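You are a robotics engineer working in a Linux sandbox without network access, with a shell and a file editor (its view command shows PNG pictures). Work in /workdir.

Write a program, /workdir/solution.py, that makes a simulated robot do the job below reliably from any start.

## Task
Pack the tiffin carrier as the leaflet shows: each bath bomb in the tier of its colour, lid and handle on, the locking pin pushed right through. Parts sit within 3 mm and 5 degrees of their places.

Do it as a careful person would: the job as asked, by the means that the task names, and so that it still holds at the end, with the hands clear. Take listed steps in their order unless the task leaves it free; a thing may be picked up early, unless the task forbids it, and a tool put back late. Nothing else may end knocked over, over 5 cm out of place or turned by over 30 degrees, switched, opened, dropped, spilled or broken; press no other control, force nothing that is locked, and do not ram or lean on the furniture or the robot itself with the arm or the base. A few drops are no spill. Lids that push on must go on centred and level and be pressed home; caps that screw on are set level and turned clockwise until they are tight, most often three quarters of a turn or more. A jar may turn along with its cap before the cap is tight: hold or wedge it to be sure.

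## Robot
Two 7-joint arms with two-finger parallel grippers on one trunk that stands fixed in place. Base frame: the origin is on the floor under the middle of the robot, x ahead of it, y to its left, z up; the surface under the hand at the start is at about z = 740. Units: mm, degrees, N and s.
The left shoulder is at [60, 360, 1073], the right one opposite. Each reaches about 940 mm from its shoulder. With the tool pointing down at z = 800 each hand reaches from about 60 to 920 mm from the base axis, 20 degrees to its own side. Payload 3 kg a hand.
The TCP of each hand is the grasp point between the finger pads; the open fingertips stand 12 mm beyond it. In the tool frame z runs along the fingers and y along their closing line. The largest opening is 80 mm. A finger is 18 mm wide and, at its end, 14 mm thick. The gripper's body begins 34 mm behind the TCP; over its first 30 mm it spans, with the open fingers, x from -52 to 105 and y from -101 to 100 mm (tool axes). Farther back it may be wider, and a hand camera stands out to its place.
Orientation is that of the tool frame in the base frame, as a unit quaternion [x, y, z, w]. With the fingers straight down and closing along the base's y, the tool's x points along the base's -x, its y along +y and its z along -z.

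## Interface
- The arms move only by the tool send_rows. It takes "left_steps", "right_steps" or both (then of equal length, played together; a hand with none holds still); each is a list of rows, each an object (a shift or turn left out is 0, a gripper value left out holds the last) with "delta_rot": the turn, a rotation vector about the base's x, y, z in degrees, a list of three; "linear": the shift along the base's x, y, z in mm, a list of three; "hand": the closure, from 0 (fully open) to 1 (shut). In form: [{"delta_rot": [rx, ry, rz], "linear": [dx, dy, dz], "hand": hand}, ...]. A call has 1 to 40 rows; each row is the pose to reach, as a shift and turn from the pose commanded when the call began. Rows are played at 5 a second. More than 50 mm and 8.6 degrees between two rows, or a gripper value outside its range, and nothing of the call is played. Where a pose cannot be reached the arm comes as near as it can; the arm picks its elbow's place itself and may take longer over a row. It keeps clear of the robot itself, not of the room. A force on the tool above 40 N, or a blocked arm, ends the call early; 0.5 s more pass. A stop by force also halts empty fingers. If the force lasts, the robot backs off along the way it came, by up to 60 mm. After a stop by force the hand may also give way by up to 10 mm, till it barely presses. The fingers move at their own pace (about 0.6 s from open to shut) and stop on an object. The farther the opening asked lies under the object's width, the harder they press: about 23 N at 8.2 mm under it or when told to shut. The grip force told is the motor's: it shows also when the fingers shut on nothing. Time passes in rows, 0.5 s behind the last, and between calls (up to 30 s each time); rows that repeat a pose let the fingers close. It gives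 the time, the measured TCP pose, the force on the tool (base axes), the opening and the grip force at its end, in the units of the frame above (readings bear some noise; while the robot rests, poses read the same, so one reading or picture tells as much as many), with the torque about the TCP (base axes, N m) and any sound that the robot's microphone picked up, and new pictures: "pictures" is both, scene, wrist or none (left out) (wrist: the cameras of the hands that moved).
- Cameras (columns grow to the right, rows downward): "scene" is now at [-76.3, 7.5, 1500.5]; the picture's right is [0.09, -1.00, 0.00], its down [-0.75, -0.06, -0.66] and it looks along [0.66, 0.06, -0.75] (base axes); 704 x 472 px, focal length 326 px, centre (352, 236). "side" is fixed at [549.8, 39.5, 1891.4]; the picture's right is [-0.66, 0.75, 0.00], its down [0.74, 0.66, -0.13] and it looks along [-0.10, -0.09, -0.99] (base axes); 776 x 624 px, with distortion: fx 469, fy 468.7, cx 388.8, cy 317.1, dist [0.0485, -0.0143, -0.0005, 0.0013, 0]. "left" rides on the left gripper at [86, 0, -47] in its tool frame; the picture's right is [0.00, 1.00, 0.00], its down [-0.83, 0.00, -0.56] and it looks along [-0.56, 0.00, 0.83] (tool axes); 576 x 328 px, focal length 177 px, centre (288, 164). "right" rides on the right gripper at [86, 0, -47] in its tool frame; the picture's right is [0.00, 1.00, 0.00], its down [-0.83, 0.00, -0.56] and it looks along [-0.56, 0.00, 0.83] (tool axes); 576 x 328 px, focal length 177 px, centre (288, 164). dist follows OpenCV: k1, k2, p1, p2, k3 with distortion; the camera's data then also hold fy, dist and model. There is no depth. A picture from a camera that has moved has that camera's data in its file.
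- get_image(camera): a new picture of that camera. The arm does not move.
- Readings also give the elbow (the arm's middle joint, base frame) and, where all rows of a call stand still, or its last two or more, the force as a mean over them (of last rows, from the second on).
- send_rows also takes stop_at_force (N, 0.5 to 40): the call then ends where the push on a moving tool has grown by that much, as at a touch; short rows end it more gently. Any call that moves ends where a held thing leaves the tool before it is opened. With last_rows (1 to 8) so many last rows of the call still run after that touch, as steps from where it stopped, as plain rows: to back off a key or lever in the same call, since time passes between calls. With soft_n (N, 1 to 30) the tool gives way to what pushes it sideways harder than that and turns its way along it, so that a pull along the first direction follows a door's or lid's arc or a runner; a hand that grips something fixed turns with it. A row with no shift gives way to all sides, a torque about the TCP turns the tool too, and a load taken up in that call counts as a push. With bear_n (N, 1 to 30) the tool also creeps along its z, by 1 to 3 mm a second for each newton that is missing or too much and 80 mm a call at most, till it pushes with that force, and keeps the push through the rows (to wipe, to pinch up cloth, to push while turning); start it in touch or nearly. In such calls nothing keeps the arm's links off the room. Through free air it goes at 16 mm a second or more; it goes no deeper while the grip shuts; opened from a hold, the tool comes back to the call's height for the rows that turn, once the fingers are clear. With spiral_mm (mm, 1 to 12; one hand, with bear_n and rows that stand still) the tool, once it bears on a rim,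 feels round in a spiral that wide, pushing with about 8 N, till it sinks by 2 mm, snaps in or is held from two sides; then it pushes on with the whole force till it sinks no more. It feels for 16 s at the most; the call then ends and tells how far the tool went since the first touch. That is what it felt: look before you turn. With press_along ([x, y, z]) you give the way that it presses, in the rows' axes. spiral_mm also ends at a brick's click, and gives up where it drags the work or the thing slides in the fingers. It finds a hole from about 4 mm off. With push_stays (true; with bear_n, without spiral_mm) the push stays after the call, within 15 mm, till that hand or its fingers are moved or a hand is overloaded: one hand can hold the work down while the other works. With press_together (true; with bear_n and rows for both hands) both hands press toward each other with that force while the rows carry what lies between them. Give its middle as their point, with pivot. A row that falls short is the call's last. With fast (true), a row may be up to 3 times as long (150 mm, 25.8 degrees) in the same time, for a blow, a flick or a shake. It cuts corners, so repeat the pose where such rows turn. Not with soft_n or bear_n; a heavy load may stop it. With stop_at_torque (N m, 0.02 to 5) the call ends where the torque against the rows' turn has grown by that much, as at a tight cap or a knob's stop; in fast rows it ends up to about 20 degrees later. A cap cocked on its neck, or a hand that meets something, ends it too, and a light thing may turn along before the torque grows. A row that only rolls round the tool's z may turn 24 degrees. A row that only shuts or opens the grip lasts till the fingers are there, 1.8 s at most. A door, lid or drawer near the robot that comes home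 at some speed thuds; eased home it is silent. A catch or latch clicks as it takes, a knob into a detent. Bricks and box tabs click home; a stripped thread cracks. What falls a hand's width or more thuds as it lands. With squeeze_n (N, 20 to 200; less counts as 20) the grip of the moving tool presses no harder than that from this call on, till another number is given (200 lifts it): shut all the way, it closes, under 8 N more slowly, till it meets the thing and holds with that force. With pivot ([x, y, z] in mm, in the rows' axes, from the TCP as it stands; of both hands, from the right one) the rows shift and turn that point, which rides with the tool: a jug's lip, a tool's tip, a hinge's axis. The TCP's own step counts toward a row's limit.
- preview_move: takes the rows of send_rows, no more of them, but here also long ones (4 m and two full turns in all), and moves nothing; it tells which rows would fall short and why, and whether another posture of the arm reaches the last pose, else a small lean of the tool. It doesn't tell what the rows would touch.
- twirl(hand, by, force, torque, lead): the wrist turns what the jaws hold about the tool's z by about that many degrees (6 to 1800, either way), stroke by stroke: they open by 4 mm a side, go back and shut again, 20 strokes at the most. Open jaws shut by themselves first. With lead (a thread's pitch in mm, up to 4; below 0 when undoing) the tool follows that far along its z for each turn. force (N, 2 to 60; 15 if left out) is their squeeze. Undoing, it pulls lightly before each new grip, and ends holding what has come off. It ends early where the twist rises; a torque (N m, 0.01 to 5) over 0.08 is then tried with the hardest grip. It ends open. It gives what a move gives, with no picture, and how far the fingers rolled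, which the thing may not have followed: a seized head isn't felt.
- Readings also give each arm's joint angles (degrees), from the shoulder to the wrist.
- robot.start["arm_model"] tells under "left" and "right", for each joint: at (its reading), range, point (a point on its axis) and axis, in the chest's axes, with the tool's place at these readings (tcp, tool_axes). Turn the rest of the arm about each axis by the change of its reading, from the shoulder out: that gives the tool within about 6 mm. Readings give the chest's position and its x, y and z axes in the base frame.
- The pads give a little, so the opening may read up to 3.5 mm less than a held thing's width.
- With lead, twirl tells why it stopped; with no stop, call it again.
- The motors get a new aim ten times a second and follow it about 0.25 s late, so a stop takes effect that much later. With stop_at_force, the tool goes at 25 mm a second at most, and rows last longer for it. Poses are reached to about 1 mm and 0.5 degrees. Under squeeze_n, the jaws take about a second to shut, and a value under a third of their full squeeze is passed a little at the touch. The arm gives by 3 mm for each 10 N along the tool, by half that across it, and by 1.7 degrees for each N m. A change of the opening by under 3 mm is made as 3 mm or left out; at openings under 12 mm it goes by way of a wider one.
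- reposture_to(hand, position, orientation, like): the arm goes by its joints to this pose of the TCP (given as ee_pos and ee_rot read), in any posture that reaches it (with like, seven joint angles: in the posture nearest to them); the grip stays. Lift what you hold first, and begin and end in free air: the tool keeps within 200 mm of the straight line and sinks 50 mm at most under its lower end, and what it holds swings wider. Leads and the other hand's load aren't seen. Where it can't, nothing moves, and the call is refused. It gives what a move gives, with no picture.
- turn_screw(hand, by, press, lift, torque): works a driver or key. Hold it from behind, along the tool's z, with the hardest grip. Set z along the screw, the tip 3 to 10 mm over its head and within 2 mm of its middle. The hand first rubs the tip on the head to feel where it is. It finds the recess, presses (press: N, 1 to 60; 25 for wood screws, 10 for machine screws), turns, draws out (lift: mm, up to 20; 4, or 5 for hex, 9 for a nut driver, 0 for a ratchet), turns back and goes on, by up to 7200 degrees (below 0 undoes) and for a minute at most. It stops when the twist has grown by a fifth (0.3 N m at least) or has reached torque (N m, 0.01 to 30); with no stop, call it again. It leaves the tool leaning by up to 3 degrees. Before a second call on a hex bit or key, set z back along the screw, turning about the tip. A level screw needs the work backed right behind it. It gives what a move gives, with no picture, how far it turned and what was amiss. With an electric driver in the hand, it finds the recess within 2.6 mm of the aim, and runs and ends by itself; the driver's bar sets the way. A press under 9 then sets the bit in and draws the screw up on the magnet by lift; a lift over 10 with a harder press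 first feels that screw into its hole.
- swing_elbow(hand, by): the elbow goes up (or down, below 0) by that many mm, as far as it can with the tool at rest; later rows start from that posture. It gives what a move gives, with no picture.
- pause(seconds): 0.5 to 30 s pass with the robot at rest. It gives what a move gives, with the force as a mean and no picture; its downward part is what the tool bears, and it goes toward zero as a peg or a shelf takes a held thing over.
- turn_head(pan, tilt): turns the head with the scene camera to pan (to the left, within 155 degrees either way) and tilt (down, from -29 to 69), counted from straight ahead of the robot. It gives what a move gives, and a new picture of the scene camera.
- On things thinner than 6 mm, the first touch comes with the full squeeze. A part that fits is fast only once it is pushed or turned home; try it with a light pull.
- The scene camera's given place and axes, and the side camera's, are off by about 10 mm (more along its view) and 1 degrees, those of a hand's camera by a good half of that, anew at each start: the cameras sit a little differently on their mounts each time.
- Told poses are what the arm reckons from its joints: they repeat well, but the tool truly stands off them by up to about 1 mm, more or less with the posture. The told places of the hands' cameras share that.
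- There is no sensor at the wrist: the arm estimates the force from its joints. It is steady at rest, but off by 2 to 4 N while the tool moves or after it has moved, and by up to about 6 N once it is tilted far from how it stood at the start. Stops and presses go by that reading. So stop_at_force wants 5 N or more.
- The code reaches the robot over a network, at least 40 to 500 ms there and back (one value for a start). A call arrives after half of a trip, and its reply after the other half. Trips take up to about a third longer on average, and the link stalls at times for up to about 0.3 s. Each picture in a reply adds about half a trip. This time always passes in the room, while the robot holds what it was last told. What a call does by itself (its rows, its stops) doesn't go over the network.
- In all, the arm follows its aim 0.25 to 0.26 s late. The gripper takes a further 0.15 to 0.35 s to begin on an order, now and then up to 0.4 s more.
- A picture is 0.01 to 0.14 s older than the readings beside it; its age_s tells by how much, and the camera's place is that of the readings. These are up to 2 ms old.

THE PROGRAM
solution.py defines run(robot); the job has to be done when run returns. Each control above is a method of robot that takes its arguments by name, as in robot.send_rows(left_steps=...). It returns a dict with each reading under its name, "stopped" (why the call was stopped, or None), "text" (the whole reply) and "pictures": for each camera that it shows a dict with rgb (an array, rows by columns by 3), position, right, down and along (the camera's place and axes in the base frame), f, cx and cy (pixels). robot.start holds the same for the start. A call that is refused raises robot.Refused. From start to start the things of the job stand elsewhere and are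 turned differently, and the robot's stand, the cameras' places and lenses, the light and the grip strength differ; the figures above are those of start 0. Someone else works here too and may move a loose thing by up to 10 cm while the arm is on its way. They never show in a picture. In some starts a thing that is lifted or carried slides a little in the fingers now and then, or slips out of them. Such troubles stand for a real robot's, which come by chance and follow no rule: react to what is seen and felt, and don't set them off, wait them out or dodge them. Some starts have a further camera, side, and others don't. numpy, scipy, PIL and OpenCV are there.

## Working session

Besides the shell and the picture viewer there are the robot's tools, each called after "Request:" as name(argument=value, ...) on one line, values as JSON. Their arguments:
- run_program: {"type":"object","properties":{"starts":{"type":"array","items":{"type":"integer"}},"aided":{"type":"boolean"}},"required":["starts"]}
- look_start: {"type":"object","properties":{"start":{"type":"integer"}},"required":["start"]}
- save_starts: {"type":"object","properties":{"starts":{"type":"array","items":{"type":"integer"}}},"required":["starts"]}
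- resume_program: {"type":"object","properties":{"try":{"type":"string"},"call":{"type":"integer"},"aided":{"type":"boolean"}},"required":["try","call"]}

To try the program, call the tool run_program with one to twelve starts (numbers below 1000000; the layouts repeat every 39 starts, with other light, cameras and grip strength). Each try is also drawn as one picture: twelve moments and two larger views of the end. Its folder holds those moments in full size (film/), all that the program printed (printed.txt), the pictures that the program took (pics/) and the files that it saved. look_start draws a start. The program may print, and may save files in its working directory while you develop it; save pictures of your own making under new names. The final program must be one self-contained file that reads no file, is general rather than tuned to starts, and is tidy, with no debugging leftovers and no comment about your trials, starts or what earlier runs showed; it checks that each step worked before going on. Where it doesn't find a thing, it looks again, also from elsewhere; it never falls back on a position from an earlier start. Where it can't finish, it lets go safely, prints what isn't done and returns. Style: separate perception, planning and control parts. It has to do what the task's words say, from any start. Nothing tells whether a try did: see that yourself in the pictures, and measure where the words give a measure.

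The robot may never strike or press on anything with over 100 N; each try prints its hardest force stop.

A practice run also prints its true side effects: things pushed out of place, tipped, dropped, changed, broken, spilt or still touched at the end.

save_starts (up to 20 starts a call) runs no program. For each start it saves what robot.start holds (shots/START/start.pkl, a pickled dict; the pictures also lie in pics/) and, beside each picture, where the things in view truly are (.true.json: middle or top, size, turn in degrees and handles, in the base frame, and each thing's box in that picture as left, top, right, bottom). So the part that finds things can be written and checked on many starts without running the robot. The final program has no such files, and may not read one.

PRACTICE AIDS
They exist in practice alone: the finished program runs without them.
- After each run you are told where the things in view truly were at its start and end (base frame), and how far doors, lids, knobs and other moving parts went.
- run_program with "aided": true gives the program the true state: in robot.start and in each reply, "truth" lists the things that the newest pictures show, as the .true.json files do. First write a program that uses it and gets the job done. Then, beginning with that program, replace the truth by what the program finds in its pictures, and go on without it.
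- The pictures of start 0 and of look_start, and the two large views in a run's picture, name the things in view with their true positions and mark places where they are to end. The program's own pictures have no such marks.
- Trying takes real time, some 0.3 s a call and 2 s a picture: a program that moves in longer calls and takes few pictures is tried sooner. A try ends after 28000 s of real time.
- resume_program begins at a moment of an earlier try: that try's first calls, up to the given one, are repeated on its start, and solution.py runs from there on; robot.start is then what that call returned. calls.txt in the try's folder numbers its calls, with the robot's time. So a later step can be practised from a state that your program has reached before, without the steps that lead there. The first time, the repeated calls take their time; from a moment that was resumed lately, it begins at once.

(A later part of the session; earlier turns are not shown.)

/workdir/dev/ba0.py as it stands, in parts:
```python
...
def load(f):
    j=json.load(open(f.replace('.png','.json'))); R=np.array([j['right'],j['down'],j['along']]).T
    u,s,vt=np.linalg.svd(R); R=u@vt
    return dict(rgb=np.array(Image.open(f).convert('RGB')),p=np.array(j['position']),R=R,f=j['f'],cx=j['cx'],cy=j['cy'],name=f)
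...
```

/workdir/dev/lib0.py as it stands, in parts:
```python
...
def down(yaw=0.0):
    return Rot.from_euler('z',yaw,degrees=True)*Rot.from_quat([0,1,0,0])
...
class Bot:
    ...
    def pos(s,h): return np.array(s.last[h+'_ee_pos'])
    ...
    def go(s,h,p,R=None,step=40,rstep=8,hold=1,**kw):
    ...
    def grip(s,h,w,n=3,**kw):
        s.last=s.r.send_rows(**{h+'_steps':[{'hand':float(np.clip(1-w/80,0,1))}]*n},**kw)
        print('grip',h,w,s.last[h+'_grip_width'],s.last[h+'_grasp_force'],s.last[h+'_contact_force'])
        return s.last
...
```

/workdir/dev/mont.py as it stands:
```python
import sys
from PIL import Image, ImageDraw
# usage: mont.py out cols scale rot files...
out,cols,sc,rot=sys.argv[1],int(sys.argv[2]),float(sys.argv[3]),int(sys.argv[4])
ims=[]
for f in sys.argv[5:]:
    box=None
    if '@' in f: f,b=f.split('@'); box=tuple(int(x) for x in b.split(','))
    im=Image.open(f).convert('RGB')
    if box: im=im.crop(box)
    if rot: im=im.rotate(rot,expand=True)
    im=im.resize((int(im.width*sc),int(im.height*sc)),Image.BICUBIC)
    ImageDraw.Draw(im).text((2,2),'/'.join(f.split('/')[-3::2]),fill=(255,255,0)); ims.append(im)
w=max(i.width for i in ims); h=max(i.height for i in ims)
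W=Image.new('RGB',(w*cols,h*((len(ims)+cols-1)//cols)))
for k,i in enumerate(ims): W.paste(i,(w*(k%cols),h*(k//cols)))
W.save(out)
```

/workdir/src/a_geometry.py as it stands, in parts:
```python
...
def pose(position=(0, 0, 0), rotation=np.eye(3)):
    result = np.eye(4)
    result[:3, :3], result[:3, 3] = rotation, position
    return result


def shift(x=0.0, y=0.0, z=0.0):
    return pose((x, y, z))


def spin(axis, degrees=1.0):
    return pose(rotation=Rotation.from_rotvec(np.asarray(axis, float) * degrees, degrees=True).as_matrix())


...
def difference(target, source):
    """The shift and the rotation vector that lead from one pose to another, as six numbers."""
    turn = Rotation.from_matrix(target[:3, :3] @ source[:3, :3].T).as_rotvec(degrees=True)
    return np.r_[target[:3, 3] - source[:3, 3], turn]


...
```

View /workdir/start0/pics/000_scene.png

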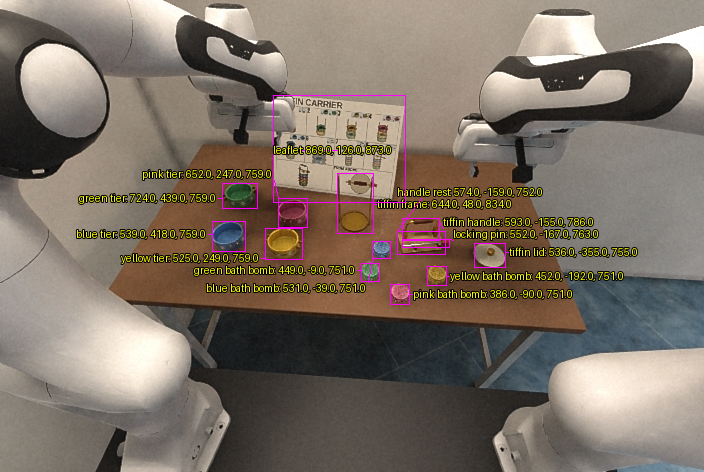

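```bash
cd /workdir; ls runs/005_start0 runs/005_start0/pics runs/003_start0/pics | head -120; cat dev/e3.py; cat dev/list.py; python3 -c "
import pickle
s=pickle.load(open('shots/0/start.pkl','rb'))
print(s.keys()); print(s['arm_model']); print(s['text'][:1500])"; cat shots/0/pics/000_scene.true.json | head -60
```

```text
runs/003_start0/pics:
000_left.json
000_left.png
000_right.json
000_right.png
000_scene.json
000_scene.png
000_side.json
000_side.png
002_left.json
002_left.png
003_left.json
003_left.png
005_left.json
005_left.png
007_left.json
007_left.png
009_left.json
009_left.png
011_left.json
011_left.png
013_left.json
013_left.png
014_left.json
014_left.png
017_right.json
017_right.png
018_right.json
018_right.png
021_right.json
021_right.png
024_right.json
024_right.png
025_right.json
025_right.png

runs/005_start0:
calls.txt
film
film.png
pics
printed.txt
solution.py

runs/005_start0/pics:
000_left.json
000_left.png
000_right.json
000_right.png
000_scene.json
000_scene.png
000_side.json
000_side.png
003_left.json
003_left.png
006_left.json
006_left.png
009_left.json
009_left.png
010_left.json
010_left.png
013_left.json
013_left.png
016_right.json
016_right.png
017_right.json
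017_right.png
019_right.json
019_right.png
020_right.json
020_right.png
022_left.json
022_left.png
023_left.json
023_left.png
027_left.json
027_left.png
028_left.json
028_left.png
030_left.json
030_left.png
def run(robot):
    b=Bot(robot)
    def look(h,tg,az,el,dist):
        a=np.array([math.cos(math.radians(az))*math.cos(math.radians(el)),math.sin(math.radians(az))*math.cos(math.radians(el)),-math.sin(math.radians(el))])
        dn=np.array([math.cos(math.radians(az))*math.sin(math.radians(el)),math.sin(math.radians(az))*math.sin(math.radians(el)),math.cos(math.radians(el))])
        p,R=cam_pose(np.array(tg)-a*dist,tg,dn)
        r=b.go(h,p,R,hold=2,pictures='wrist',step=25); print(tg,az,el,dist,np.round(p),r[h+'_joint angles'],r['right_ee_pos'],r['right_ee_rot'])
    b.go('left',[480,350,1050],down())
    b.go('right',[480,-150,1000],down())
    look('left',[480,-150,1050],-90,10,330)
    b.go('right',[480,-150,1000],down(90))
    b.pic('left')
    b.go('right',[480,-150,1000],down(180))
    b.pic('left')
    look('left',[480,-150,1000],-90,-5,250)
    b.go('right',[480,-150,1000],down(0))
    b.pic('left')
    # the handle
    b.go('right',[593,-155,900],down(101))
    b.grip('right',40)
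    b.go('right',[593,-155,816],down(101),step=15,pictures='wrist')
    b.grip('right',0,pictures='wrist')
    b.go('right',[593,-155,860],step=8,pictures='wrist'); print(b.last['right_contact_force'])
    b.go('right',[593,-155,1000],pictures='wrist')
    b.go('right',[480,-150,1050],down(0))
    look('left',[480,-150,1020],-90,-5,200)
    look('left',[480,-150,1000],-90,-10,160)
    R=Rot.from_euler('x',60,degrees=True)*down(0)
    b.go('left',b.pos('left')+[0,100,0])
    b.go('right',[480,-150,1000],R)
    look('left',[480+48,-150+59,1000-34],-90,-10,120)
    look('left',[480+48,-150+59,1000-34],-90,-20,60)
    look('left',[480+48,-150+59,1000-34],-100,-20,50)
import json,pickle,glob,numpy as np
for s in range(39):
    T={}
    for f in glob.glob(f'shots/{s}/pics/*.true.json'):
        for t in json.load(open(f))['things']: T[t['name']]=t
    st=pickle.load(open(f'shots/{s}/start.pkl','rb'))
    print('==',s,len(T),list(st['pictures']),st['left_ee_pos'],st['right_ee_pos'],st['head pan, tilt'],st['chest position'],st['pictures']['scene']['position'],st['pictures']['scene']['f'],st['pictures']['left']['f'])
    print('   ',' | '.join(f"{n.replace('tiffin ','').replace('bath ','')} {t['centre'][0]:.0f},{t['centre'][1]:.0f} y{t['yaw']:.0f}" for n,t in T.items()))
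    print('   ',{n.split()[-1]:(t['size'],t['foot_top_z']) for n,t in T.items()} if s<4 else (T['tiffin frame']['size'],T['tiffin frame']['foot_top_z']))
dict_keys(['stopped', 'text', 'clock', 'left_ee_pos', 'left_ee_rot', 'left_contact_force', 'left_torque', 'left_grip_width', 'left_grasp_force', 'left_joint angles', 'left_elbow', 'right_ee_pos', 'right_ee_rot', 'right_contact_force', 'right_torque', 'right_grip_width', 'right_grasp_force', 'right_joint angles', 'right_elbow', 'chest position', 'chest axes', 'head pan, tilt', 'pictures', 'arm_model'])
{'left': {'at': [4.65, 5.37, 2.29, 116.27, -0.15, 58.34, 7.11], 'range': [[-164.0, 164.0], [-99.0, 99.0], [-164.0, 164.0], [6.0, 174.0], [-164.0, 164.0], [-33.0, 179.0], [-209.0, 119.0]], 'point': [[60.0, 360.0, 0.0], [60.0, 360.0, 0.0], [89.5, 357.6, 314.6], [171.0, 347.7, 306.9], [538.4, 302.5, 175.8], [538.4, 302.5, 175.8], [625.8, 291.6, 68.8]], 'axis': [[0.0, 0.0, -1.0], [0.081, 0.9967, 0.0], [-0.0932, 0.0076, -0.9956], [0.1207, 0.9927, -0.0037], [-0.845, 0.1047, 0.5245], [0.1221, 0.9925, -0.0015], [-0.0003, 0.0016, 1.0]], 'slides': [False, False, False, False, False, False, False], 'tcp': [625.9, 291.4, -31.2], 'tool_axes': [[-1.0, -0.0018, -0.0003], [-0.0018, 1.0, -0.0016], [0.0003, -0.0016, -1.0]]}, 'right': {'at': [6.23, -18.99, 7.04, 137.54, 2.6, 61.37, 11.63], 'range': [[-164.0, 164.0], [-99.0, 99.0], [-164.0, 164.0], [6.0, 174.0], [-164.0, 164.0], [-33.0, 179.0], [-209.0, 119.0]], 'point': [[60.0, -360.0, 0.0], [60.0, -360.0, 0.0], [-42.2, -371.2, 298.8], [33.7, -352.7, 325.4], [401.6, -273.0, 213.6], [401.6, -273.0, 213.6], [487.7, -255.3, 106.5]], 'axis': [[0.0, 0.0, 1.0], [-0.1086, 0.9941, 0.0], [-0.3234, -0.0353, 0.9456], [-0.223, 0.974, -0.0399], [0.8594, 0.1771, -0.4797], [-0.2019, 0.9794, -0.0001], [-0.0005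, -0.0002, -1.0]], 'slides': [False, False, False, False, False, False, False], 'tcp': [487.7, -255.3, 6.5], 'tool_axes': [[-1.0, -0.0003, 0.0005], [-0.0003, 1.0, -0.0002], [-0.0005, -0.0002, -1.0]]}}
clock: 0.0
left_ee_pos: [625.5, 291.6, 1041.7]
left_ee_rot: [-0.001, 1.0, -0.001, 0.0]
left_contact_force: [0.0, 0.0, 0.0]
left_torque: [0.0, 0.0, 0.0]
left_grip_width: 79.9
left_grasp_force: 0.1
left_joint angles: [4.6, 5.4, 2.3, 116.3, -0.2, 58.3, 7.1]
left_elbow: [170.8, 348.1, 1379.9]
right_ee_pos: [487.8, -255.2, 1079.5]
right_ee_rot: [0.0, 1.0, 0.0, 0.0]
right_contact_force: [0.0, 0.0, 0.0]
right_torque: [0.0, 0.0, 0.0]
right_grip_width: 79.9
right_grasp_force: 0.0
right_joint angles: [6.2, -19.0, 7.0, 137.5, 2.6, 61.4, 11.6]
right_elbow: [34.0, -353.0, 1397.7]
chest position: [0.0, 0.0, 1073.0]
chest axes: [[1.0, 0.0004, 0.0], [-0.0004, 1.0, 0.0], [0.0, 0.0, 1.0]]
head pan, tilt: [4.9, 48.8]
{"time_s": 0.0, "things": [{"name": "tiffin frame", "centre": [644.0, 48.0, 834.0], "size": [99.0, 88.0, 188.0], "yaw": 86.0, "tilt": 0, "foot_top_z": [740.0, 928.0], "box": [337, 173, 373, 233]}, {"name": "green tier", "centre": [724.0, 439.0, 759.0], "size": [108.0, 88.0, 38.0], "yaw": -61.0, "tilt": 0, "foot_top_z": [740.0, 778.0], "box": [222, 183, 257, 208]}, {"name": "green bath bomb", "centre": [449.0, -9.0, 751.0], "size": [49.0, 49.0, 22.0], "yaw": -10.0, "tilt": 0, "foot_top_z": [740.0, 762.0], "box": [361, 263, 379, 281]}, {"name": "yellow tier", "centre": [525.0, 249.0, 759.0], "size": [108.0, 88.0, 38.0], "yaw": -100.0, "tilt": 0, "foot_top_z": [740.0, 778.0], "box": [265, 228, 302, 259]}, {"name": "yellow bath bomb", "centre": [452.0, -192.0, 751.0], "size": [49.0, 49.0, 22.0], "yaw": 158.0, "tilt": 0, "foot_top_z": [740.0, 762.0], "box": [427, 266, 446, 285]}, {"name":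 "pink tier", "centre": [652.0, 247.0, 759.0], "size": [108.0, 88.0, 38.0], "yaw": 175.0, "tilt": 0, "foot_top_z": [740.0, 778.0], "box": [278, 198, 307, 227]}, {"name": "pink bath bomb", "centre": [386.0, -90.0, 751.0], "size": [49.0, 49.0, 22.0], "yaw": -137.0, "tilt": 0, "foot_top_z": [740.0, 762.0], "box": [390, 284, 409, 304]}, {"name": "blue tier", "centre": [539.0, 418.0, 759.0], "size": [108.0, 88.0, 38.0], "yaw": -142.0, "tilt": 0, "foot_top_z": [740.0, 778.0], "box": [212, 221, 245, 251]}, {"name": "blue bath bomb", "centre": [531.0, -39.0, 751.0], "size": [49.0, 49.0, 22.0], "yaw": -112.0, "tilt": 0, "foot_top_z": [740.0, 762.0], "box": [372, 241, 390, 258]}, {"name": "tiffin lid", "centre": [536.0, -355.0, 755.0], "size": [88.0, 88.0, 30.0], "yaw": 97.0, "tilt": 0, "foot_top_z": [740.0, 770.0], "box": [474, 243, 505, 267]}, {"name": "tiffin handle", "centre": [593.0, -155.0, 786.0], "size": [106.0, 21.0, 76.0], "yaw": -79.0, "tilt": 0, "foot_top_z": [748.0, 824.0], "box": [402, 218, 439, 240]}, {"name": "locking pin", "centre": [552.0, -167.0, 763.0], "size": [139.0, 14.0, 14.0], "yaw": -79.0, "tilt": 0, "foot_top_z": [755.0, 770.0], "box": [402, 239, 449, 247]}, {"name": "handle rest", "centre": [574.0, -159.0, 752.0], "size": [130.0, 75.0, 24.0], "yaw": -79.0, "tilt": 0, "foot_top_z": [740.0, 764.0], "box": [397, 231, 445, 254]}, {"name": "leaflet", "centre": [869.0, 126.0, 873.0], "size": [420.0, 193.0, 265.0], "yaw": -97.0, "tilt": 0, "foot_top_z": [740.0, 1005.0], "box": [273, 95, 405, 202]}]}
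```

```bash
cd /workdir; cat > dev/e4.py <<'EOF'
def run(robot):
    b=Bot(robot); T={t['name']:t for t in robot.start['truth']}
    def tr(*names):
        r=robot.get_image(camera='scene'); r2=robot.get_image(camera='side')
        for t in r['truth']+r2['truth']: T[t['name']]=t
        for n in names: print('   ',n,T[n]['centre'],T[n]['yaw'],T[n]['tilt'],T[n]['foot_top_z'])
    h='left'
    def F(): return np.round(b.last[h+'_contact_force'],1),np.round(b.last[h+'_torque'],2),b.pos(h)
    # finger clearance in the yellow tier
    c=T['yellow tier']['centre']
    b.go(h,[c[0],c[1],900],down(0)); 
    for depth in (8,14,19,24):
        b.grip(h,36); b.go(h,[c[0],c[1],778+12-depth],step=20,hold=2); print('depth',depth,F())
        b.grip(h,62,n=5); print(F())
    b.grip(h,36); b.go(h,[c[0],c[1],980]); tr('yellow tier')
    # green bomb
    c=T['green bath bomb']['centre']
    b.go(h,[c[0],c[1],980],down(0)); b.grip(h,64); b.go(h,[c[0],c[1],800]); b.go(h,[c[0],c[1],767],step=10,hold=2,pictures='wrist')
    b.grip(h,0,n=5,pictures='wrist'); tr('green bath bomb'); b.go(h,[c[0],c[1],850],step=20,hold=3,pictures='wrist'); print(F(),b.last[h+'_grip_width']); tr('green bath bomb')
    b.go(h,[c[0],c[1]+200,850]); c=T['green tier']['centre']
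    b.go(h,[c[0],c[1],850]); b.go(h,[c[0],c[1],812],hold=2,pictures='wrist'); tr('green bath bomb','green tier')
    for z in (785,778,774,772,771,770,769):
        b.go(h,[c[0],c[1],z],step=10,hold=3); print(z,F())
    b.go(h,[c[0],c[1],772],hold=2,pictures='wrist'); tr('green bath bomb','green tier')
    w=b.last[h+'_grip_width']; b.grip(h,w+4,n=5,pictures='wrist'); print(F()); b.go(h,[c[0],c[1],850],step=10,hold=2,pictures='wrist'); tr('green bath bomb','green tier')
    # the tier by its wall
    yaw=T['green tier']['yaw']; yaw=(yaw+90)%180-90; R=down(yaw); ty=R.apply([0,1,0]); p=np.array(c)+ty*42*(1 if ty[1]>0 else -1); s=(1 if ty[1]>0 else -1)
    b.go(h,[p[0],p[1],850],R); b.grip(h,20); b.go(h,[p[0],p[1],780],step=10,hold=2,pictures='wrist'); print(F())
    b.grip(h,0,n=5,pictures='wrist'); tr('green bath bomb','green tier')
    b.go(h,[p[0],p[1],830],step=10,hold=3,pictures='wrist'); print(F(),b.last[h+'_grip_width']);  tr('green bath bomb','green tier')
    b.go(h,[p[0],p[1],1000],hold=1)
    f=T['tiffin frame']; yaw2=yaw+(f['yaw']-yaw+90)%180-90; R=down(yaw2); ty=R.apply([0,1,0]); p=np.array(f['centre'])+ty*42*s
    b.go(h,[p[0],p[1],1000],R,hold=2,pictures='wrist'); tr('green bath bomb','green tier'); print(b.last['left_joint angles'])
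    b.go(h,[p[0],p[1],972],R,hold=2,pictures='wrist'); tr('green bath bomb','green tier','tiffin frame')
EOF
cat dev/lib0.py dev/e4.py > solution.py
```

```text
(no output)
```

Request:
run_program(starts=[0], aided=true)

```text
start 0: the program ran to its end; ended at 105 s after 62 calls; force stops 1, the hardest at 40 N; side effects: tk green is still touched; picture: runs/006_start0/film.png
truly, at the start (base frame, mm): tiffin frame middle [644.0, 48.0, 834.0], turned 86.0 degrees; green tier middle [724.0, 439.0, 759.0], turned -61.0 degrees; green bath bomb middle [449.0, -9.0, 751.0], turned -10.0 degrees; yellow tier middle [525.0, 249.0, 759.0], turned -100.0 degrees; yellow bath bomb middle [452.0, -192.0, 751.0], turned 158.0 degrees; pink tier middle [652.0, 247.0, 759.0], turned 175.0 degrees; pink bath bomb middle [386.0, -90.0, 751.0], turned -137.0 degrees; blue tier middle [539.0, 418.0, 759.0], turned -142.0 degrees; blue bath bomb middle [531.0, -39.0, 751.0], turned -112.0 degrees; tiffin lid middle [536.0, -355.0, 755.0], turned 97.0 degrees; tiffin handle middle [593.0, -155.0, 786.0], turned -79.0 degrees; locking pin middle [552.0, -167.0, 763.0], turned -79.0 degrees; handle rest middle [574.0, -159.0, 752.0], turned -79.0 degrees; leaflet middle [869.0, 126.0, 873.0], turned -97.0 degrees
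truly, at the end (base frame, mm): tiffin frame middle [644.0, 48.0, 834.0], turned 86.0 degrees; green tier middle [644.0, 49.0, 943.0], turned -92.0 degrees; green bath bomb middle [652.0, 47.0, 943.0], turned -42.0 degrees; yellow tier middle [525.0, 249.0, 759.0], turned -101.0 degrees; yellow bath bomb middle [452.0, -192.0, 751.0], turned 158.0 degrees; pink tier middle [652.0, 247.0, 759.0], turned 175.0 degrees; pink bath bomb middle [386.0, -90.0, 751.0], turned -137.0 degrees; blue tier middle [539.0, 418.0, 759.0], turned -142.0 degrees; blue bath bomb middle [531.0, -39.0, 751.0], turned -112.0 degrees; tiffin lid middle [536.0, -355.0, 755.0], turned 97.0 degrees; tiffin handle middle [593.0, -155.0, 786.0], turned -79.0 degrees; locking pin middle [552.0, -167.0, 763.0], turned -79.0 degrees; leaflet middle [869.0, 126.0, 873.0], turned -97.0 degrees; handle rest middle [574.0, -159.0, 752.0], turned -79.0 degrees
0, 794.0] -11.0 0 [783.0, 805.0]
    green tier [724.0, 439.0, 759.0] -61.0 0 [740.0, 778.0]
785 (array([-0.5, -2.3,  1. ]), array([ 0.21, -0.12,  0.04]), array([724.5, 438.4, 784.7]))
778 (array([-0.5, -1.6,  1. ]), array([ 0.19, -0.15, -0.03]), array([723.6, 439.2, 777.7]))
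go left [724. 439. 774.] -> [724.1 439.3 777. ] None
774 (array([-0.8, -1.6,  5.1]), array([ 0.34, -0.09,  0.04]), array([724.1, 439.3, 777. ]))
go left [724. 439. 772.] -> [725.3 439.3 776.8] None
772 (array([-1.7, -1.6, 13.2]), array([ 0.25, -0.14,  0.19]), array([725.3, 439.3, 776.8]))
go left [724. 439. 771.] -> [725.6 439.1 775.8] None
771 (array([-1.9, -0.3, 21.6]), array([ 0.35, -0.07,  0.04]), array([725.6, 439.1, 775.8]))
go left [724. 439. 770.] -> [726.  439.  775.5] None
770 (array([-1.4, -1.6, 29.3]), array([ 0.28, -0.11,  0.01]), array([726. , 439. , 775.5]))
go left [724. 439. 769.] -> [727.5 439.3 775.4] stopped in row 3 (left hand): the force on the tool passed its limit at 40 N (the readings are from after the stop); the commanded pose is now the measured one
769 (array([-1.5, -1.5,  5.7]), array([ 0.08, -0.02, -0.04]), array([727.5, 439.3, 775.4]))
go left [724. 439. 772.] -> [724.7 438.7 775.4] None
    green bath bomb [725.0, 438.0, 758.0] -11.0 0 [747.0, 769.0]
    green tier [723.0, 438.0, 759.0] -61.0 0 [740.0, 778.0]
grip left 51.0 50.5 0.1 [-0.2, -0.8, 1.0]
(array([-0.2, -0.8,  1. ]), array([ 0.2 , -0.05, -0.15]), array([724.3, 438.6, 775.9]))
go left [724. 439. 850.] -> [723.  439.9 845.1] None
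    green bath bomb [724.0, 438.0, 758.0] -10.0 0 [747.0, 769.0]
    green tier [722.0, 439.0, 759.0] -60.0 0 [740.0, 778.0]
grip left 20 19.4 0.1 [-1.8, -0.3, 0.2]
(array([-2.8, -1.5,  3.6]), array([ 0.08, -0.36,  0.01]), array([761.1, 460. , 781.6]))
grip left 0 3.5 22.5 [-2.4, -1.2, 4.8]
    green bath bomb [732.0, 441.0, 758.0] -9.0 0 [747.0, 769.0]
    green tier [725.0, 439.0, 759.0] -59.0 0 [740.0, 778.0]
(array([-0.7, -1. , -0.3]), array([ 0.22, -0.17, -0.16]), array([759.9, 459.6, 828.2])) 3.5
    green bath bomb [731.0, 440.0, 804.0] -9.0 0 [793.0, 815.0]
    green tier [723.0, 438.0, 805.0] -59.0 0 [786.0, 825.0]
    green bath bomb [652.0, 45.0, 969.0] -42.0 3 [956.0, 982.0]
    green tier [645.0, 48.0, 969.0] -92.0 3 [948.0, 991.0]
[2.9, 33.9, 30.5, 85.7, -18.1, 64.9, -57.4]
    green bath bomb [652.0, 47.0, 943.0] -42.0 2 [931.0, 955.0]
    green tier [644.0, 49.0, 943.0] -92.0 2 [922.0, 964.0]
    tiffin frame [644.0, 48.0, 834.0] 86.0 0 [740.0, 928.0]
```

```bash
cd /workdir; head -40 runs/006_start0/printed.txt; ls runs/006_start0/pics | grep left.png | tr '\n' ' '; python3 dev/mont.py dev/m0.png 3 0.9 180 $(ls runs/006_start0/pics/*left.png | tail -12)
```

```text
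grip left 36 35.6 0.0 [0.3, -0.4, 1.2]
depth 8 (array([-0.7, -1.2,  1.1]), array([ 0.15, -0.15,  0.17]), array([524.4, 248.7, 782.1]))
grip left 62 53.5 0.0 [-0.5, -1.4, 1.4]
(array([-0.5, -1.4,  1.4]), array([ 0.15, -0.13,  0.16]), array([524.4, 248.7, 782.2]))
grip left 36 36.2 0.0 [-0.6, -1.3, 1.4]
depth 14 (array([-0.7, -1. ,  1. ]), array([ 0.05, -0.13,  0.02]), array([525.5, 248.7, 776.2]))
grip left 62 53.5 0.0 [-0.8, -0.9, 0.8]
(array([-0.8, -0.9,  0.8]), array([ 0.07, -0.16,  0.02]), array([525.4, 248.7, 776.2]))
grip left 36 36.5 0.0 [-0.6, -1.0, 1.0]
depth 19 (array([ 0.1, -1.1,  1.2]), array([-0.03,  0.05,  0.05]), array([524.4, 249.2, 770.9]))
grip left 62 53.2 0.1 [-0.5, -1.7, 5.5]
(array([-0.5, -1.7,  5.5]), array([ 0.23, -0.08, -0.06]), array([525.2, 248.9, 772.7]))
grip left 36 36.2 0.0 [-0.4, -1.3, 1.1]
depth 24 (array([-0.2, -1. ,  1.8]), array([ 0.17, -0.13,  0.07]), array([524.8, 249.5, 765.7]))
grip left 62 42.9 0.1 [0.1, -1.1, 2.7]
(array([ 0.1, -1.1,  2.7]), array([ 0.19, -0.09,  0.06]), array([524.8, 249.5, 766. ]))
grip left 36 34.8 0.1 [0.0, -1.0, 1.6]
    yellow tier [525.0, 249.0, 759.0] -101.0 0 [740.0, 778.0]
grip left 64 64.0 0.1 [-1.2, 0.7, 0.6]
grip left 0 47.5 22.9 [-0.8, -1.1, 1.8]
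    green bath bomb [449.0, -10.0, 751.0] -10.0 0 [740.0, 762.0]
(array([-1.7, -1.6, -1.2]), array([ 0.24, -0.29, -0.01]), array([449.1,  -8.6, 849.7])) 47.0
    green bath bomb [449.0, -9.0, 831.0] -11.0 0 [820.0, 842.0]
    green bath bomb [724.0, 438.0, 794.0] -11.0 0 [783.0, 805.0]
    green tier [724.0, 439.0, 759.0] -61.0 0 [740.0, 778.0]
785 (array([-0.5, -2.3,  1. ]), array([ 0.21, -0.12,  0.04]), array([724.5, 438.4, 784.7]))
778 (array([-0.5, -1.6,  1. ]), array([ 0.19, -0.15, -0.03]), array([723.6, 439.2, 777.7]))
go left [724. 439. 774.] -> [724.1 439.3 777. ] None
774 (array([-0.8, -1.6,  5.1]), array([ 0.34, -0.09,  0.04]), array([724.1, 439.3, 777. ]))
go left [724. 439. 772.] -> [725.3 439.3 776.8] None
772 (array([-1.7, -1.6, 13.2]), array([ 0.25, -0.14,  0.19]), array([725.3, 439.3, 776.8]))
go left [724. 439. 771.] -> [725.6 439.1 775.8] None
771 (array([-1.9, -0.3, 21.6]), array([ 0.35, -0.07,  0.04]), array([725.6, 439.1, 775.8]))
go left [724. 439. 770.] -> [726.  439.  775.5] None
770 (array([-1.4, -1.6, 29.3]), array([ 0.28, -0.11,  0.01]), array([726. , 439. , 775.5]))
go left [724. 439. 769.] -> [727.5 439.3 775.4] stopped in row 3 (left hand): the force on the tool passed its limit at 40 N (the readings are from after the stop); the commanded pose is now the measured one
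769 (array([-1.5, -1.5,  5.7]), array([ 0.08, -0.02, -0.04]), array([727.5, 439.3, 775.4]))
go left [724. 439. 772.] -> [724.7 438.7 775.4] None
    green bath bomb [725.0, 438.0, 758.0] -11.0 0 [747.0, 769.0]
    green tier [723.0, 438.0, 759.0] -61.0 0 [740.0, 778.0]
000_left.png 027_left.png 028_left.png 031_left.png 037_left.png 049_left.png 052_left.png 053_left.png 059_left.png 061_left.png 064_left.png 068_left.png 072_left.png 
```

View /workdir/dev/m0.png

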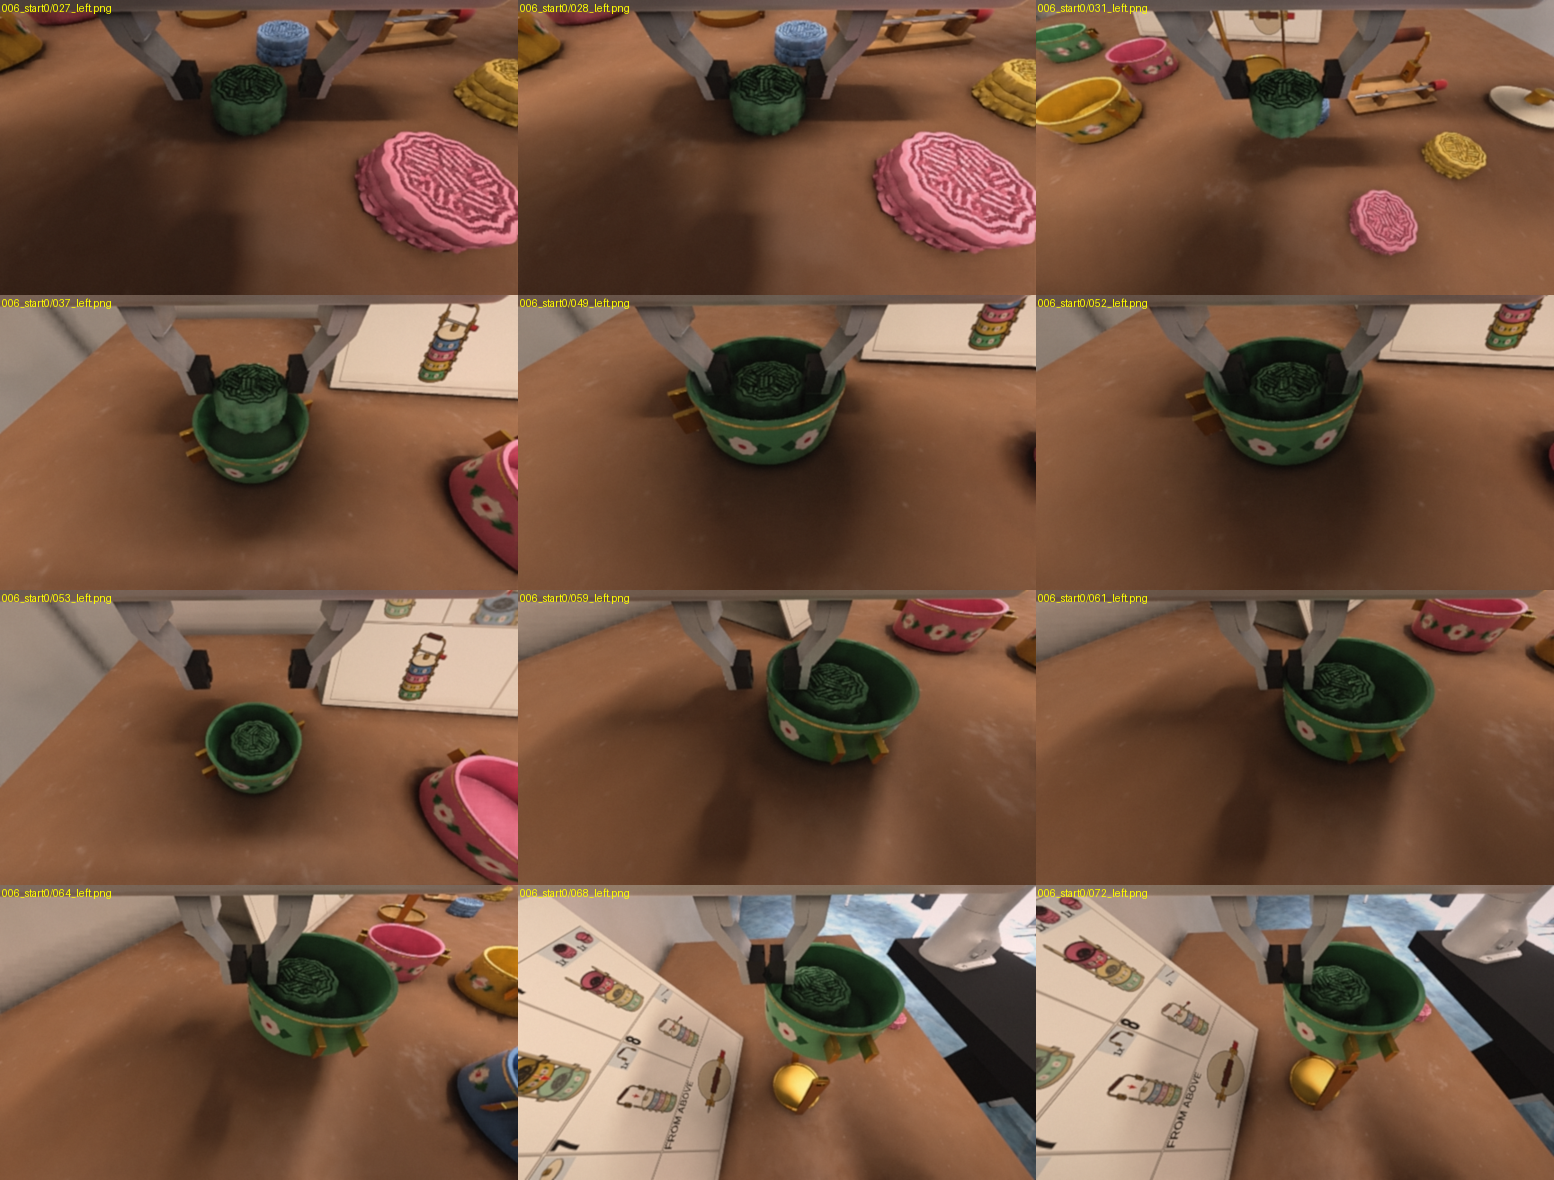

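```bash
cd /workdir; tail -4 runs/006_start0/calls.txt; cat > dev/lib1.py <<'EOF'
class Bot:
    def __init__(s,robot):
        s.r=robot; s.last=robot.start; s.cmd={h:s.tool(h) for h in('left','right')}
    def tool(s,h): return pose(s.last[h+'_ee_pos'],Rotation.from_quat(s.last[h+'_ee_rot']).as_matrix())
    def go(s,h,T,step=40,rstep=8,hold=2,**kw):
        d=difference(T,s.cmd[h]); n=max(1,int(np.ceil(max(norm(d[:3])/step,norm(d[3:])/rstep))))
        rows=[{'linear':(d[:3]*k/n).tolist(),'delta_rot':(d[3:]*k/n).tolist()} for k in list(range(1,n+1))+[n]*hold]
        s.last=s.r.send_rows(**{h+'_steps':rows},**kw); s.cmd[h]=T
        if s.last['stopped']: print('STOP',s.last['stopped']); s.cmd[h]=s.tool(h)
        print('go',h,T[:3,3].round(1),'err',difference(s.tool(h),T).round(2),'F',s.last[h+'_contact_force'],s.last[h+'_grip_width'],[x for x in s.last if 'sound' in x or 'hear' in x])
    def grip(s,h,w,n=4,**kw):
        s.last=s.r.send_rows(**{h+'_steps':[{'hand':float(np.clip(1-w/80,0,1))}]*n},**kw)
        print('grip',h,w,s.last[h+'_grip_width'],s.last[h+'_grasp_force'],s.last[h+'_contact_force'])
    def tr(s,*names):
        T={t['name']:t for c in('scene','side') for t in s.r.get_image(camera=c)['truth']}
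        for n in names:
            if n in T: print('   ',n,T[n]['centre'],T[n]['yaw'],T[n]['tilt'],T[n]['foot_top_z'])
def down(p,yaw): return pose(p)@spin(Z,yaw)@spin(Y,180)
np.set_printoptions(suppress=True,linewidth=200)
EOF
cat > dev/e5.py <<'EOF'
def run(robot):
    b=Bot(robot); h='left'; T=b.cmd[h]
    b.go(h,shift(z=-30)@T,step=8,pictures='wrist'); b.tr('green tier','tiffin frame')
    b.go(h,shift(z=-165)@T,step=10,pictures='wrist'); b.tr('green tier','tiffin frame')
    b.go(h,shift(z=-195)@T,step=2,stop_at_force=5,pictures='wrist'); b.tr('green tier','tiffin frame'); print(b.last['text'])
    b.grip(h,10); b.go(h,shift(z=60)@T,step=25); b.tr('green tier','green bath bomb','tiffin frame')
    b.go(h,down((500,400,1050),0))
    h='right'
    b.go(h,down((593,-155,900),101)); b.grip(h,40); b.go(h,down((593,-155,816),101),step=15); b.grip(h,0)
    b.go(h,down((593,-155,860),101),step=10); b.go(h,down((593,-155,1030),101)); b.go(h,down((644,48,1030),86),pictures='wrist'); b.tr('tiffin handle')
    b.go(h,down((644,48,1000),86),pictures='wrist');  b.tr('tiffin handle')
    b.go(h,down((644,48,965),86),step=2,stop_at_force=5,pictures='wrist'); b.tr('tiffin handle','tiffin frame')
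    b.grip(h,40); b.go(h,down((644,48,1050),86)); b.tr('tiffin handle','tiffin frame')
    # pin: head front at (561.4,-215.6,762.5), axis toward yaw 101
    G=shift(-14,0,3)@spin(Y,-25)@spin(Y,180)
    P=pose((561.4,-215.6,762.2))@spin(Z,101)
    b.go(h,shift(z=280)@P@G); b.grip(h,30); b.go(h,shift(z=50)@P@G,pictures='wrist'); b.go(h,P@G,step=10,pictures='wrist'); b.grip(h,0,pictures='wrist'); b.tr('locking pin')
    b.go(h,shift(z=40)@P@G,step=10,pictures='wrist'); b.tr('locking pin')
    Q=pose((644,48,917.5))@spin(Z,86)
    b.go(h,shift(z=156)@P@G); b.go(h,Q@shift(-53-119-10)@G,pictures='wrist'); b.tr('locking pin')
    b.go('left',down((480,200,1100),-90)); b.go('left',down((640,0,1060),0),pictures='wrist')
    for x in (-160,-140,-90,-70,-60,-55,-53,-51):
        b.go(h,Q@shift(x)@G,step=4,pictures='wrist'); robot.get_image(camera='left'); b.tr('locking pin','tiffin frame')
    b.grip(h,30); b.go(h,Q@shift(-120,0,30)@G,step=10); b.tr('locking pin','tiffin handle','tiffin frame')
EOF
cat src/a_geometry.py dev/lib1.py dev/e5.py > solution.py
```

```text
59 103.0 s get_image
60 104.4 s send_rows
61 104.7 s get_image
62 105.0 s get_image
```

Request:
resume_program(try="006_start0", call=62, aided=true)

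```text
start 0: the program crashed; ended at 110 s after 7 calls; force stops 2, the hardest at 47 N; side effects: tk green is still touched; picture: runs/007_start0/film.png
truly, at the start (base frame, mm): tiffin frame middle [644.0, 48.0, 834.0], turned 86.0 degrees; green tier middle [724.0, 439.0, 759.0], turned -61.0 degrees; green bath bomb middle [449.0, -9.0, 751.0], turned -10.0 degrees; yellow tier middle [525.0, 249.0, 759.0], turned -100.0 degrees; yellow bath bomb middle [452.0, -192.0, 751.0], turned 158.0 degrees; pink tier middle [652.0, 247.0, 759.0], turned 175.0 degrees; pink bath bomb middle [386.0, -90.0, 751.0], turned -137.0 degrees; blue tier middle [539.0, 418.0, 759.0], turned -142.0 degrees; blue bath bomb middle [531.0, -39.0, 751.0], turned -112.0 degrees; tiffin lid middle [536.0, -355.0, 755.0], turned 97.0 degrees; tiffin handle middle [593.0, -155.0, 786.0], turned -79.0 degrees; locking pin middle [552.0, -167.0, 763.0], turned -79.0 degrees; handle rest middle [574.0, -159.0, 752.0], turned -79.0 degrees; leaflet middle [869.0, 126.0, 873.0], turned -97.0 degrees
truly, at the end (base frame, mm): tiffin frame middle [643.0, 48.0, 834.0], turned 87.0 degrees; green tier middle [646.0, 50.0, 928.0], turned -100.0 degrees; green bath bomb middle [651.0, 37.0, 920.0], turned -45.0 degrees; yellow tier middle [525.0, 249.0, 759.0], turned -101.0 degrees; yellow bath bomb middle [452.0, -192.0, 751.0], turned 158.0 degrees; pink tier middle [652.0, 247.0, 759.0], turned 175.0 degrees; pink bath bomb middle [386.0, -90.0, 751.0], turned -137.0 degrees; blue tier middle [539.0, 418.0, 759.0], turned -142.0 degrees; blue bath bomb middle [531.0, -39.0, 751.0], turned -112.0 degrees; tiffin lid middle [536.0, -355.0, 755.0], turned 97.0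 degrees; tiffin handle middle [593.0, -155.0, 786.0], turned -79.0 degrees; locking pin middle [552.0, -167.0, 763.0], turned -79.0 degrees; leaflet middle [869.0, 126.0, 873.0], turned -97.0 degrees; handle rest middle [574.0, -159.0, 752.0], turned -79.0 degrees
go left [686.3  45.8 942.4] err [ 0.2 -0.8  2.7  0.   0.   0. ] F [0.0, -2.1, 5.3] 3.5 []
    green tier [642.0, 54.0, 929.0] -97.0 25 [882.0, 975.0]
    tiffin frame [643.0, 50.0, 835.0] 86.0 2 [739.0, 931.0]
STOP stopped in row 5 (left hand): the force on the tool passed its limit at 47 N (the readings are from after the stop); the commanded pose is now the measured one
go left [686.3  45.8 807.4] err [  5.1   -5.6  132.9   -0.41  -0.07   0.41] F [1.5, -3.3, 6.7] 3.5 []
    green tier [646.0, 50.0, 928.0] -100.0 28 [879.0, 978.0]
    tiffin frame [643.0, 48.0, 834.0] 87.0 0 [740.0, 929.0]
Traceback (most recent call last):
  File "solution.py", line 184, in run
    b.go(h,shift(z=-195)@T,step=2,stop_at_force=5,pictures='wrist'); b.tr('green tier','tiffin frame'); print(b.last['text'])
    ~~~~^^^^^^^^^^^^^^^^^^^^^^^^^^^^^^^^^^^^^^^^^^^^^^^^^^^^^^^^^^^
  File "solution.py", line 168, in go
    s.last=s.r.send_rows(**{h+'_steps':rows},**kw); s.cmd[h]=T
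           ~~~~~~~~~~~~~^^^^^^^^^^^^^^^^^^^^^^^^^^
Refused: the rows must be a list of 1 to 40 entries
```

```bash
cd /workdir; ls runs/007_start0/pics | tr '\n' ' '; python3 dev/mont.py dev/m0.png 2 2.2 180 runs/006_start0/pics/072_left.png@130,60,430,328 $(ls runs/007_start0/pics/*left.png | tail -2 | sed 's/$/@130,60,430,328/')
```

```text
079_side.json 079_side.png 080_left.json 080_left.png 081_scene.json 081_scene.png 082_side.json 082_side.png 083_left.json 083_left.png 084_scene.json 084_scene.png 085_side.json 085_side.png 
```

View /workdir/dev/m0.png

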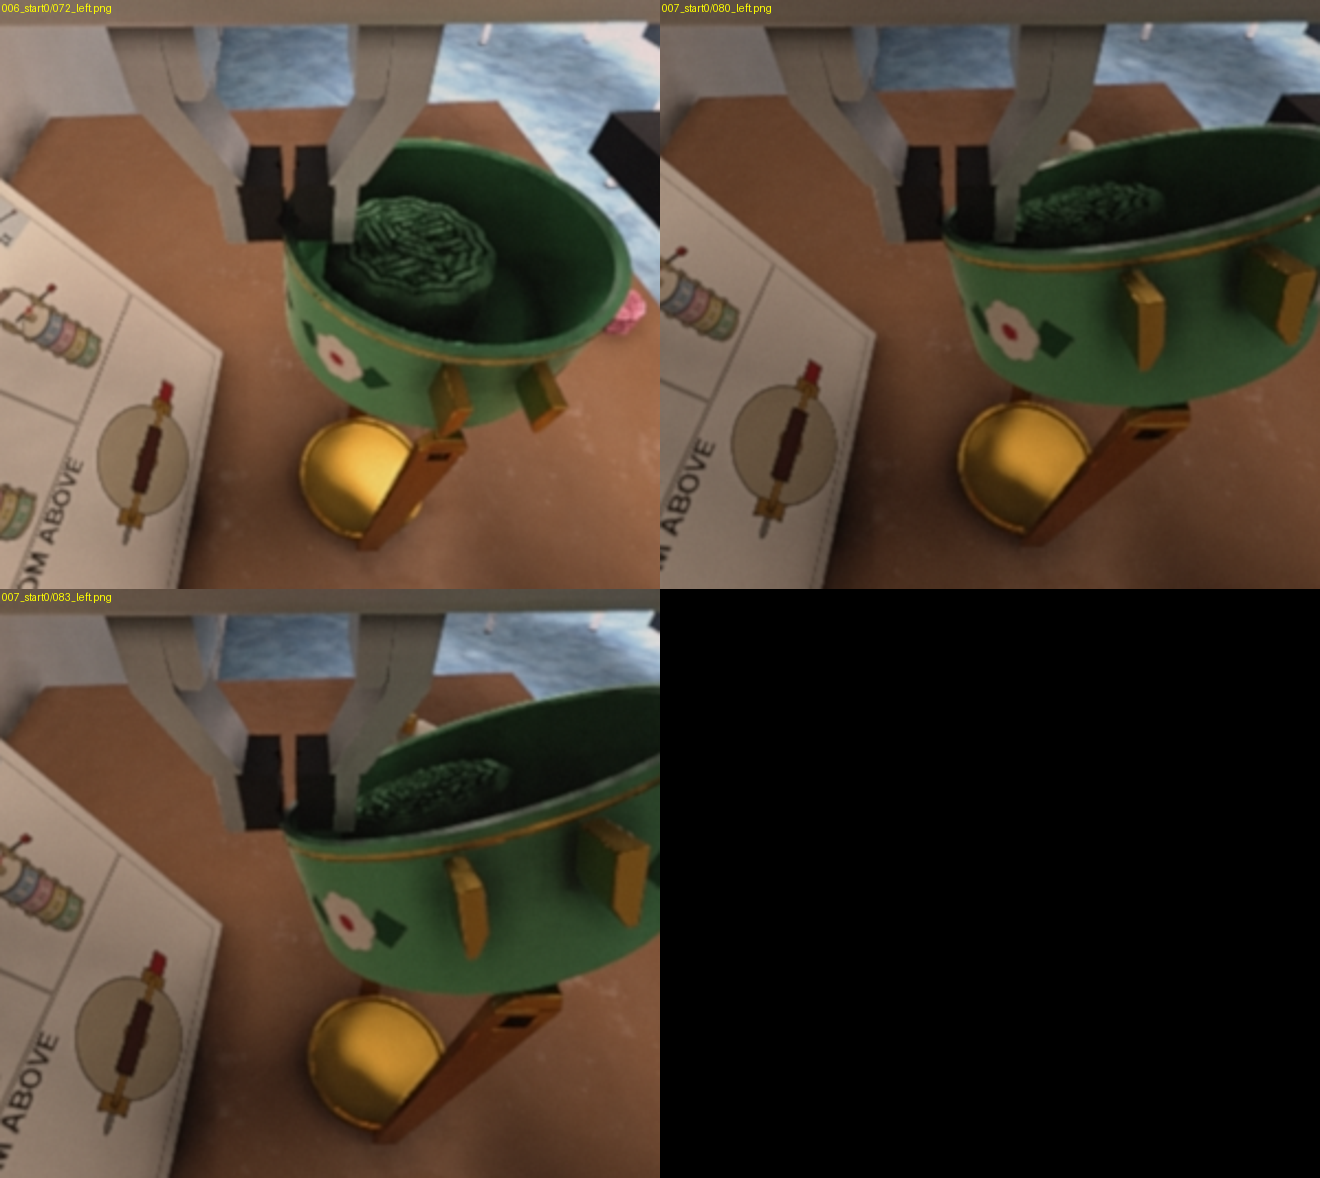

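```bash
cd /workdir; python3 - <<'EOF'
import pickle,numpy as np,glob
exec(open('src/a_geometry.py').read())
np.set_printoptions(suppress=True,precision=2,linewidth=200)
for s in range(0,39,3):
    st=pickle.load(open(f'shots/{s}/start.pkl','rb'))
    o=[]
    for h in('left','right'):
        p=st['pictures'][h]; T=pose(st[h+'_ee_pos'],Rotation.from_quat(st[h+'_ee_rot']).as_matrix())
        C=pose(p['position'],np.column_stack([p['right'],p['down'],p['along']])); M=inv(T)@C
        o.append((M[:3,3],M[:3,2],p['f'],p['rgb'].shape,st[h+'_ee_pos']))
    print(s,*o[0],*o[1],st['chest position'],st['arm_model']['left']['point'][0])
EOF
python3 dev/mont.py dev/m0.png 4 0.55 0 $(ls shots/*/pics/000_side.png | head -8) $(for s in 3 6 16 24; do echo shots/$s/pics/000_scene.png; done)
```

```text
0 [ 85.7   -0.32 -47.9 ] [-0.56  0.    0.83] 176.7 (328, 576, 3) [625.5, 291.6, 1041.7] [ 85.8   0.1 -47.7] [-0.56  0.    0.83] 176.7 (328, 576, 3) [487.8, -255.2, 1079.5] [0.0, 0.0, 1073.0] [60.0, 360.0, 0.0]
3 [ 85.6   -0.47 -47.6 ] [-0.56  0.    0.83] 176.7 (328, 576, 3) [519.0, 267.6, 1082.1] [ 85.7   -0.1  -47.67] [-0.56  0.    0.83] 176.7 (328, 576, 3) [507.5, -154.4, 1085.9] [0.1, 0.1, 1072.9] [60.0, 360.0, 0.0]
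6 [ 85.5   0.3 -47.8] [-0.56  0.    0.83] 176.7 (328, 576, 3) [424.6, 291.1, 1096.6] [ 85.9   0.3 -47.9] [-0.56 -0.    0.83] 176.7 (328, 576, 3) [501.1, -133.1, 1080.0] [0.0, -0.3, 1072.9] [60.0, 360.0, 0.0]
9 [ 85.4   0.  -47.5] [-0.56  0.    0.83] 176.7 (328, 576, 3) [553.6, 254.2, 1039.1] [ 85.9   -0.23 -47.6 ] [-0.56 -0.    0.83] 176.7 (328, 576, 3) [603.3, -183.0, 1113.5] [0.1, -0.0, 1073.1] [60.0, 360.0, 0.0]
12 [ 85.5   0.  -47.6] [-0.56  0.    0.83] 176.7 (328, 576, 3) [482.8, 46.5, 1033.4] [ 85.8   -0.03 -47.7 ] [-0.56 -0.    0.83] 176.7 (328, 576, 3) [538.2, -439.2, 1074.0] [-0.0, -0.1, 1073.1] [60.0, 360.0, 0.0]
15 [ 85.6   0.1 -47.9] [-0.56 -0.    0.83] 176.7 (328, 576, 3) [600.8, 139.5, 1017.3] [ 85.8   -0.06 -47.93] [-0.56 -0.    0.83] 176.7 (328, 576, 3) [457.8, -373.4, 1096.7] [-0.0, 0.0, 1072.9] [60.0, 360.0, 0.0]
18 [ 85.7   0.2 -47.6] [-0.56  0.    0.83] 176.7 (328, 576, 3) [529.2, 437.3, 1079.7] [ 85.8  -0.1 -47.8] [-0.56  0.    0.83] 176.7 (328, 576, 3) [647.9, -154.5, 1072.7] [0.1, 0.0, 1073.0] [60.0, 360.0, 0.0]
21 [ 85.6    0.6  -47.97] [-0.56  0.    0.83] 176.7 (328, 576, 3) [553.9, 147.6, 1031.2] [ 85.4    0.1  -47.67] [-0.56  0.    0.83] 176.7 (328, 576, 3) [570.8, -221.2, 1064.5] [0.0, -0.1, 1073.1] [60.0, 360.0, 0.0]
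24 [ 86.29   0.22 -47.76] [-0.56 -0.    0.83] 176.7 (328, 576, 3) [627.6, 238.9, 1039.5] [ 85.9    0.   -47.87] [-0.56 -0.    0.83] 176.7 (328, 576, 3) [582.1, -332.4, 1116.5] [-0.0, -0.0, 1072.9] [60.0, 360.0, 0.0]
27 [ 85.9   -0.23 -48.  ] [-0.56  0.    0.83] 176.7 (328, 576, 3) [537.8, 264.3, 1108.2] [ 85.8    0.17 -47.8 ] [-0.56 -0.    0.83] 176.7 (328, 576, 3) [590.7, -186.4, 1115.7] [0.1, -0.1, 1072.9] [60.0, 360.0, 0.0]
30 [ 85.8   -0.23 -47.8 ] [-0.56 -0.    0.83] 176.7 (328, 576, 3) [600.1, 201.0, 1077.8] [ 86.     0.17 -47.9 ] [-0.56 -0.    0.83] 176.7 (328, 576, 3) [593.4, -247.2, 1102.6] [-0.1, 0.1, 1072.9] [60.0, 360.0, 0.0]
33 [ 85.8    0.1  -47.87] [-0.56  0.    0.83] 176.7 (328, 576, 3) [635.8, 167.9, 1039.1] [ 85.79   0.27 -47.53] [-0.56 -0.    0.83] 176.7 (328, 576, 3) [601.1, -301.2, 1101.3] [0.0, 0.1, 1073.0] [60.0, 360.0, 0.0]
36 [ 85.6  -0.1 -47.9] [-0.56  0.    0.83] 176.7 (328, 576, 3) [484.8, 12.0, 1037.7] [ 85.9   -0.22 -47.9 ] [-0.56  0.    0.83] 176.7 (328, 576, 3) [390.0, -364.7, 1016.9] [0.1, 0.0, 1073.1] [60.0, 360.0, 0.0]
```

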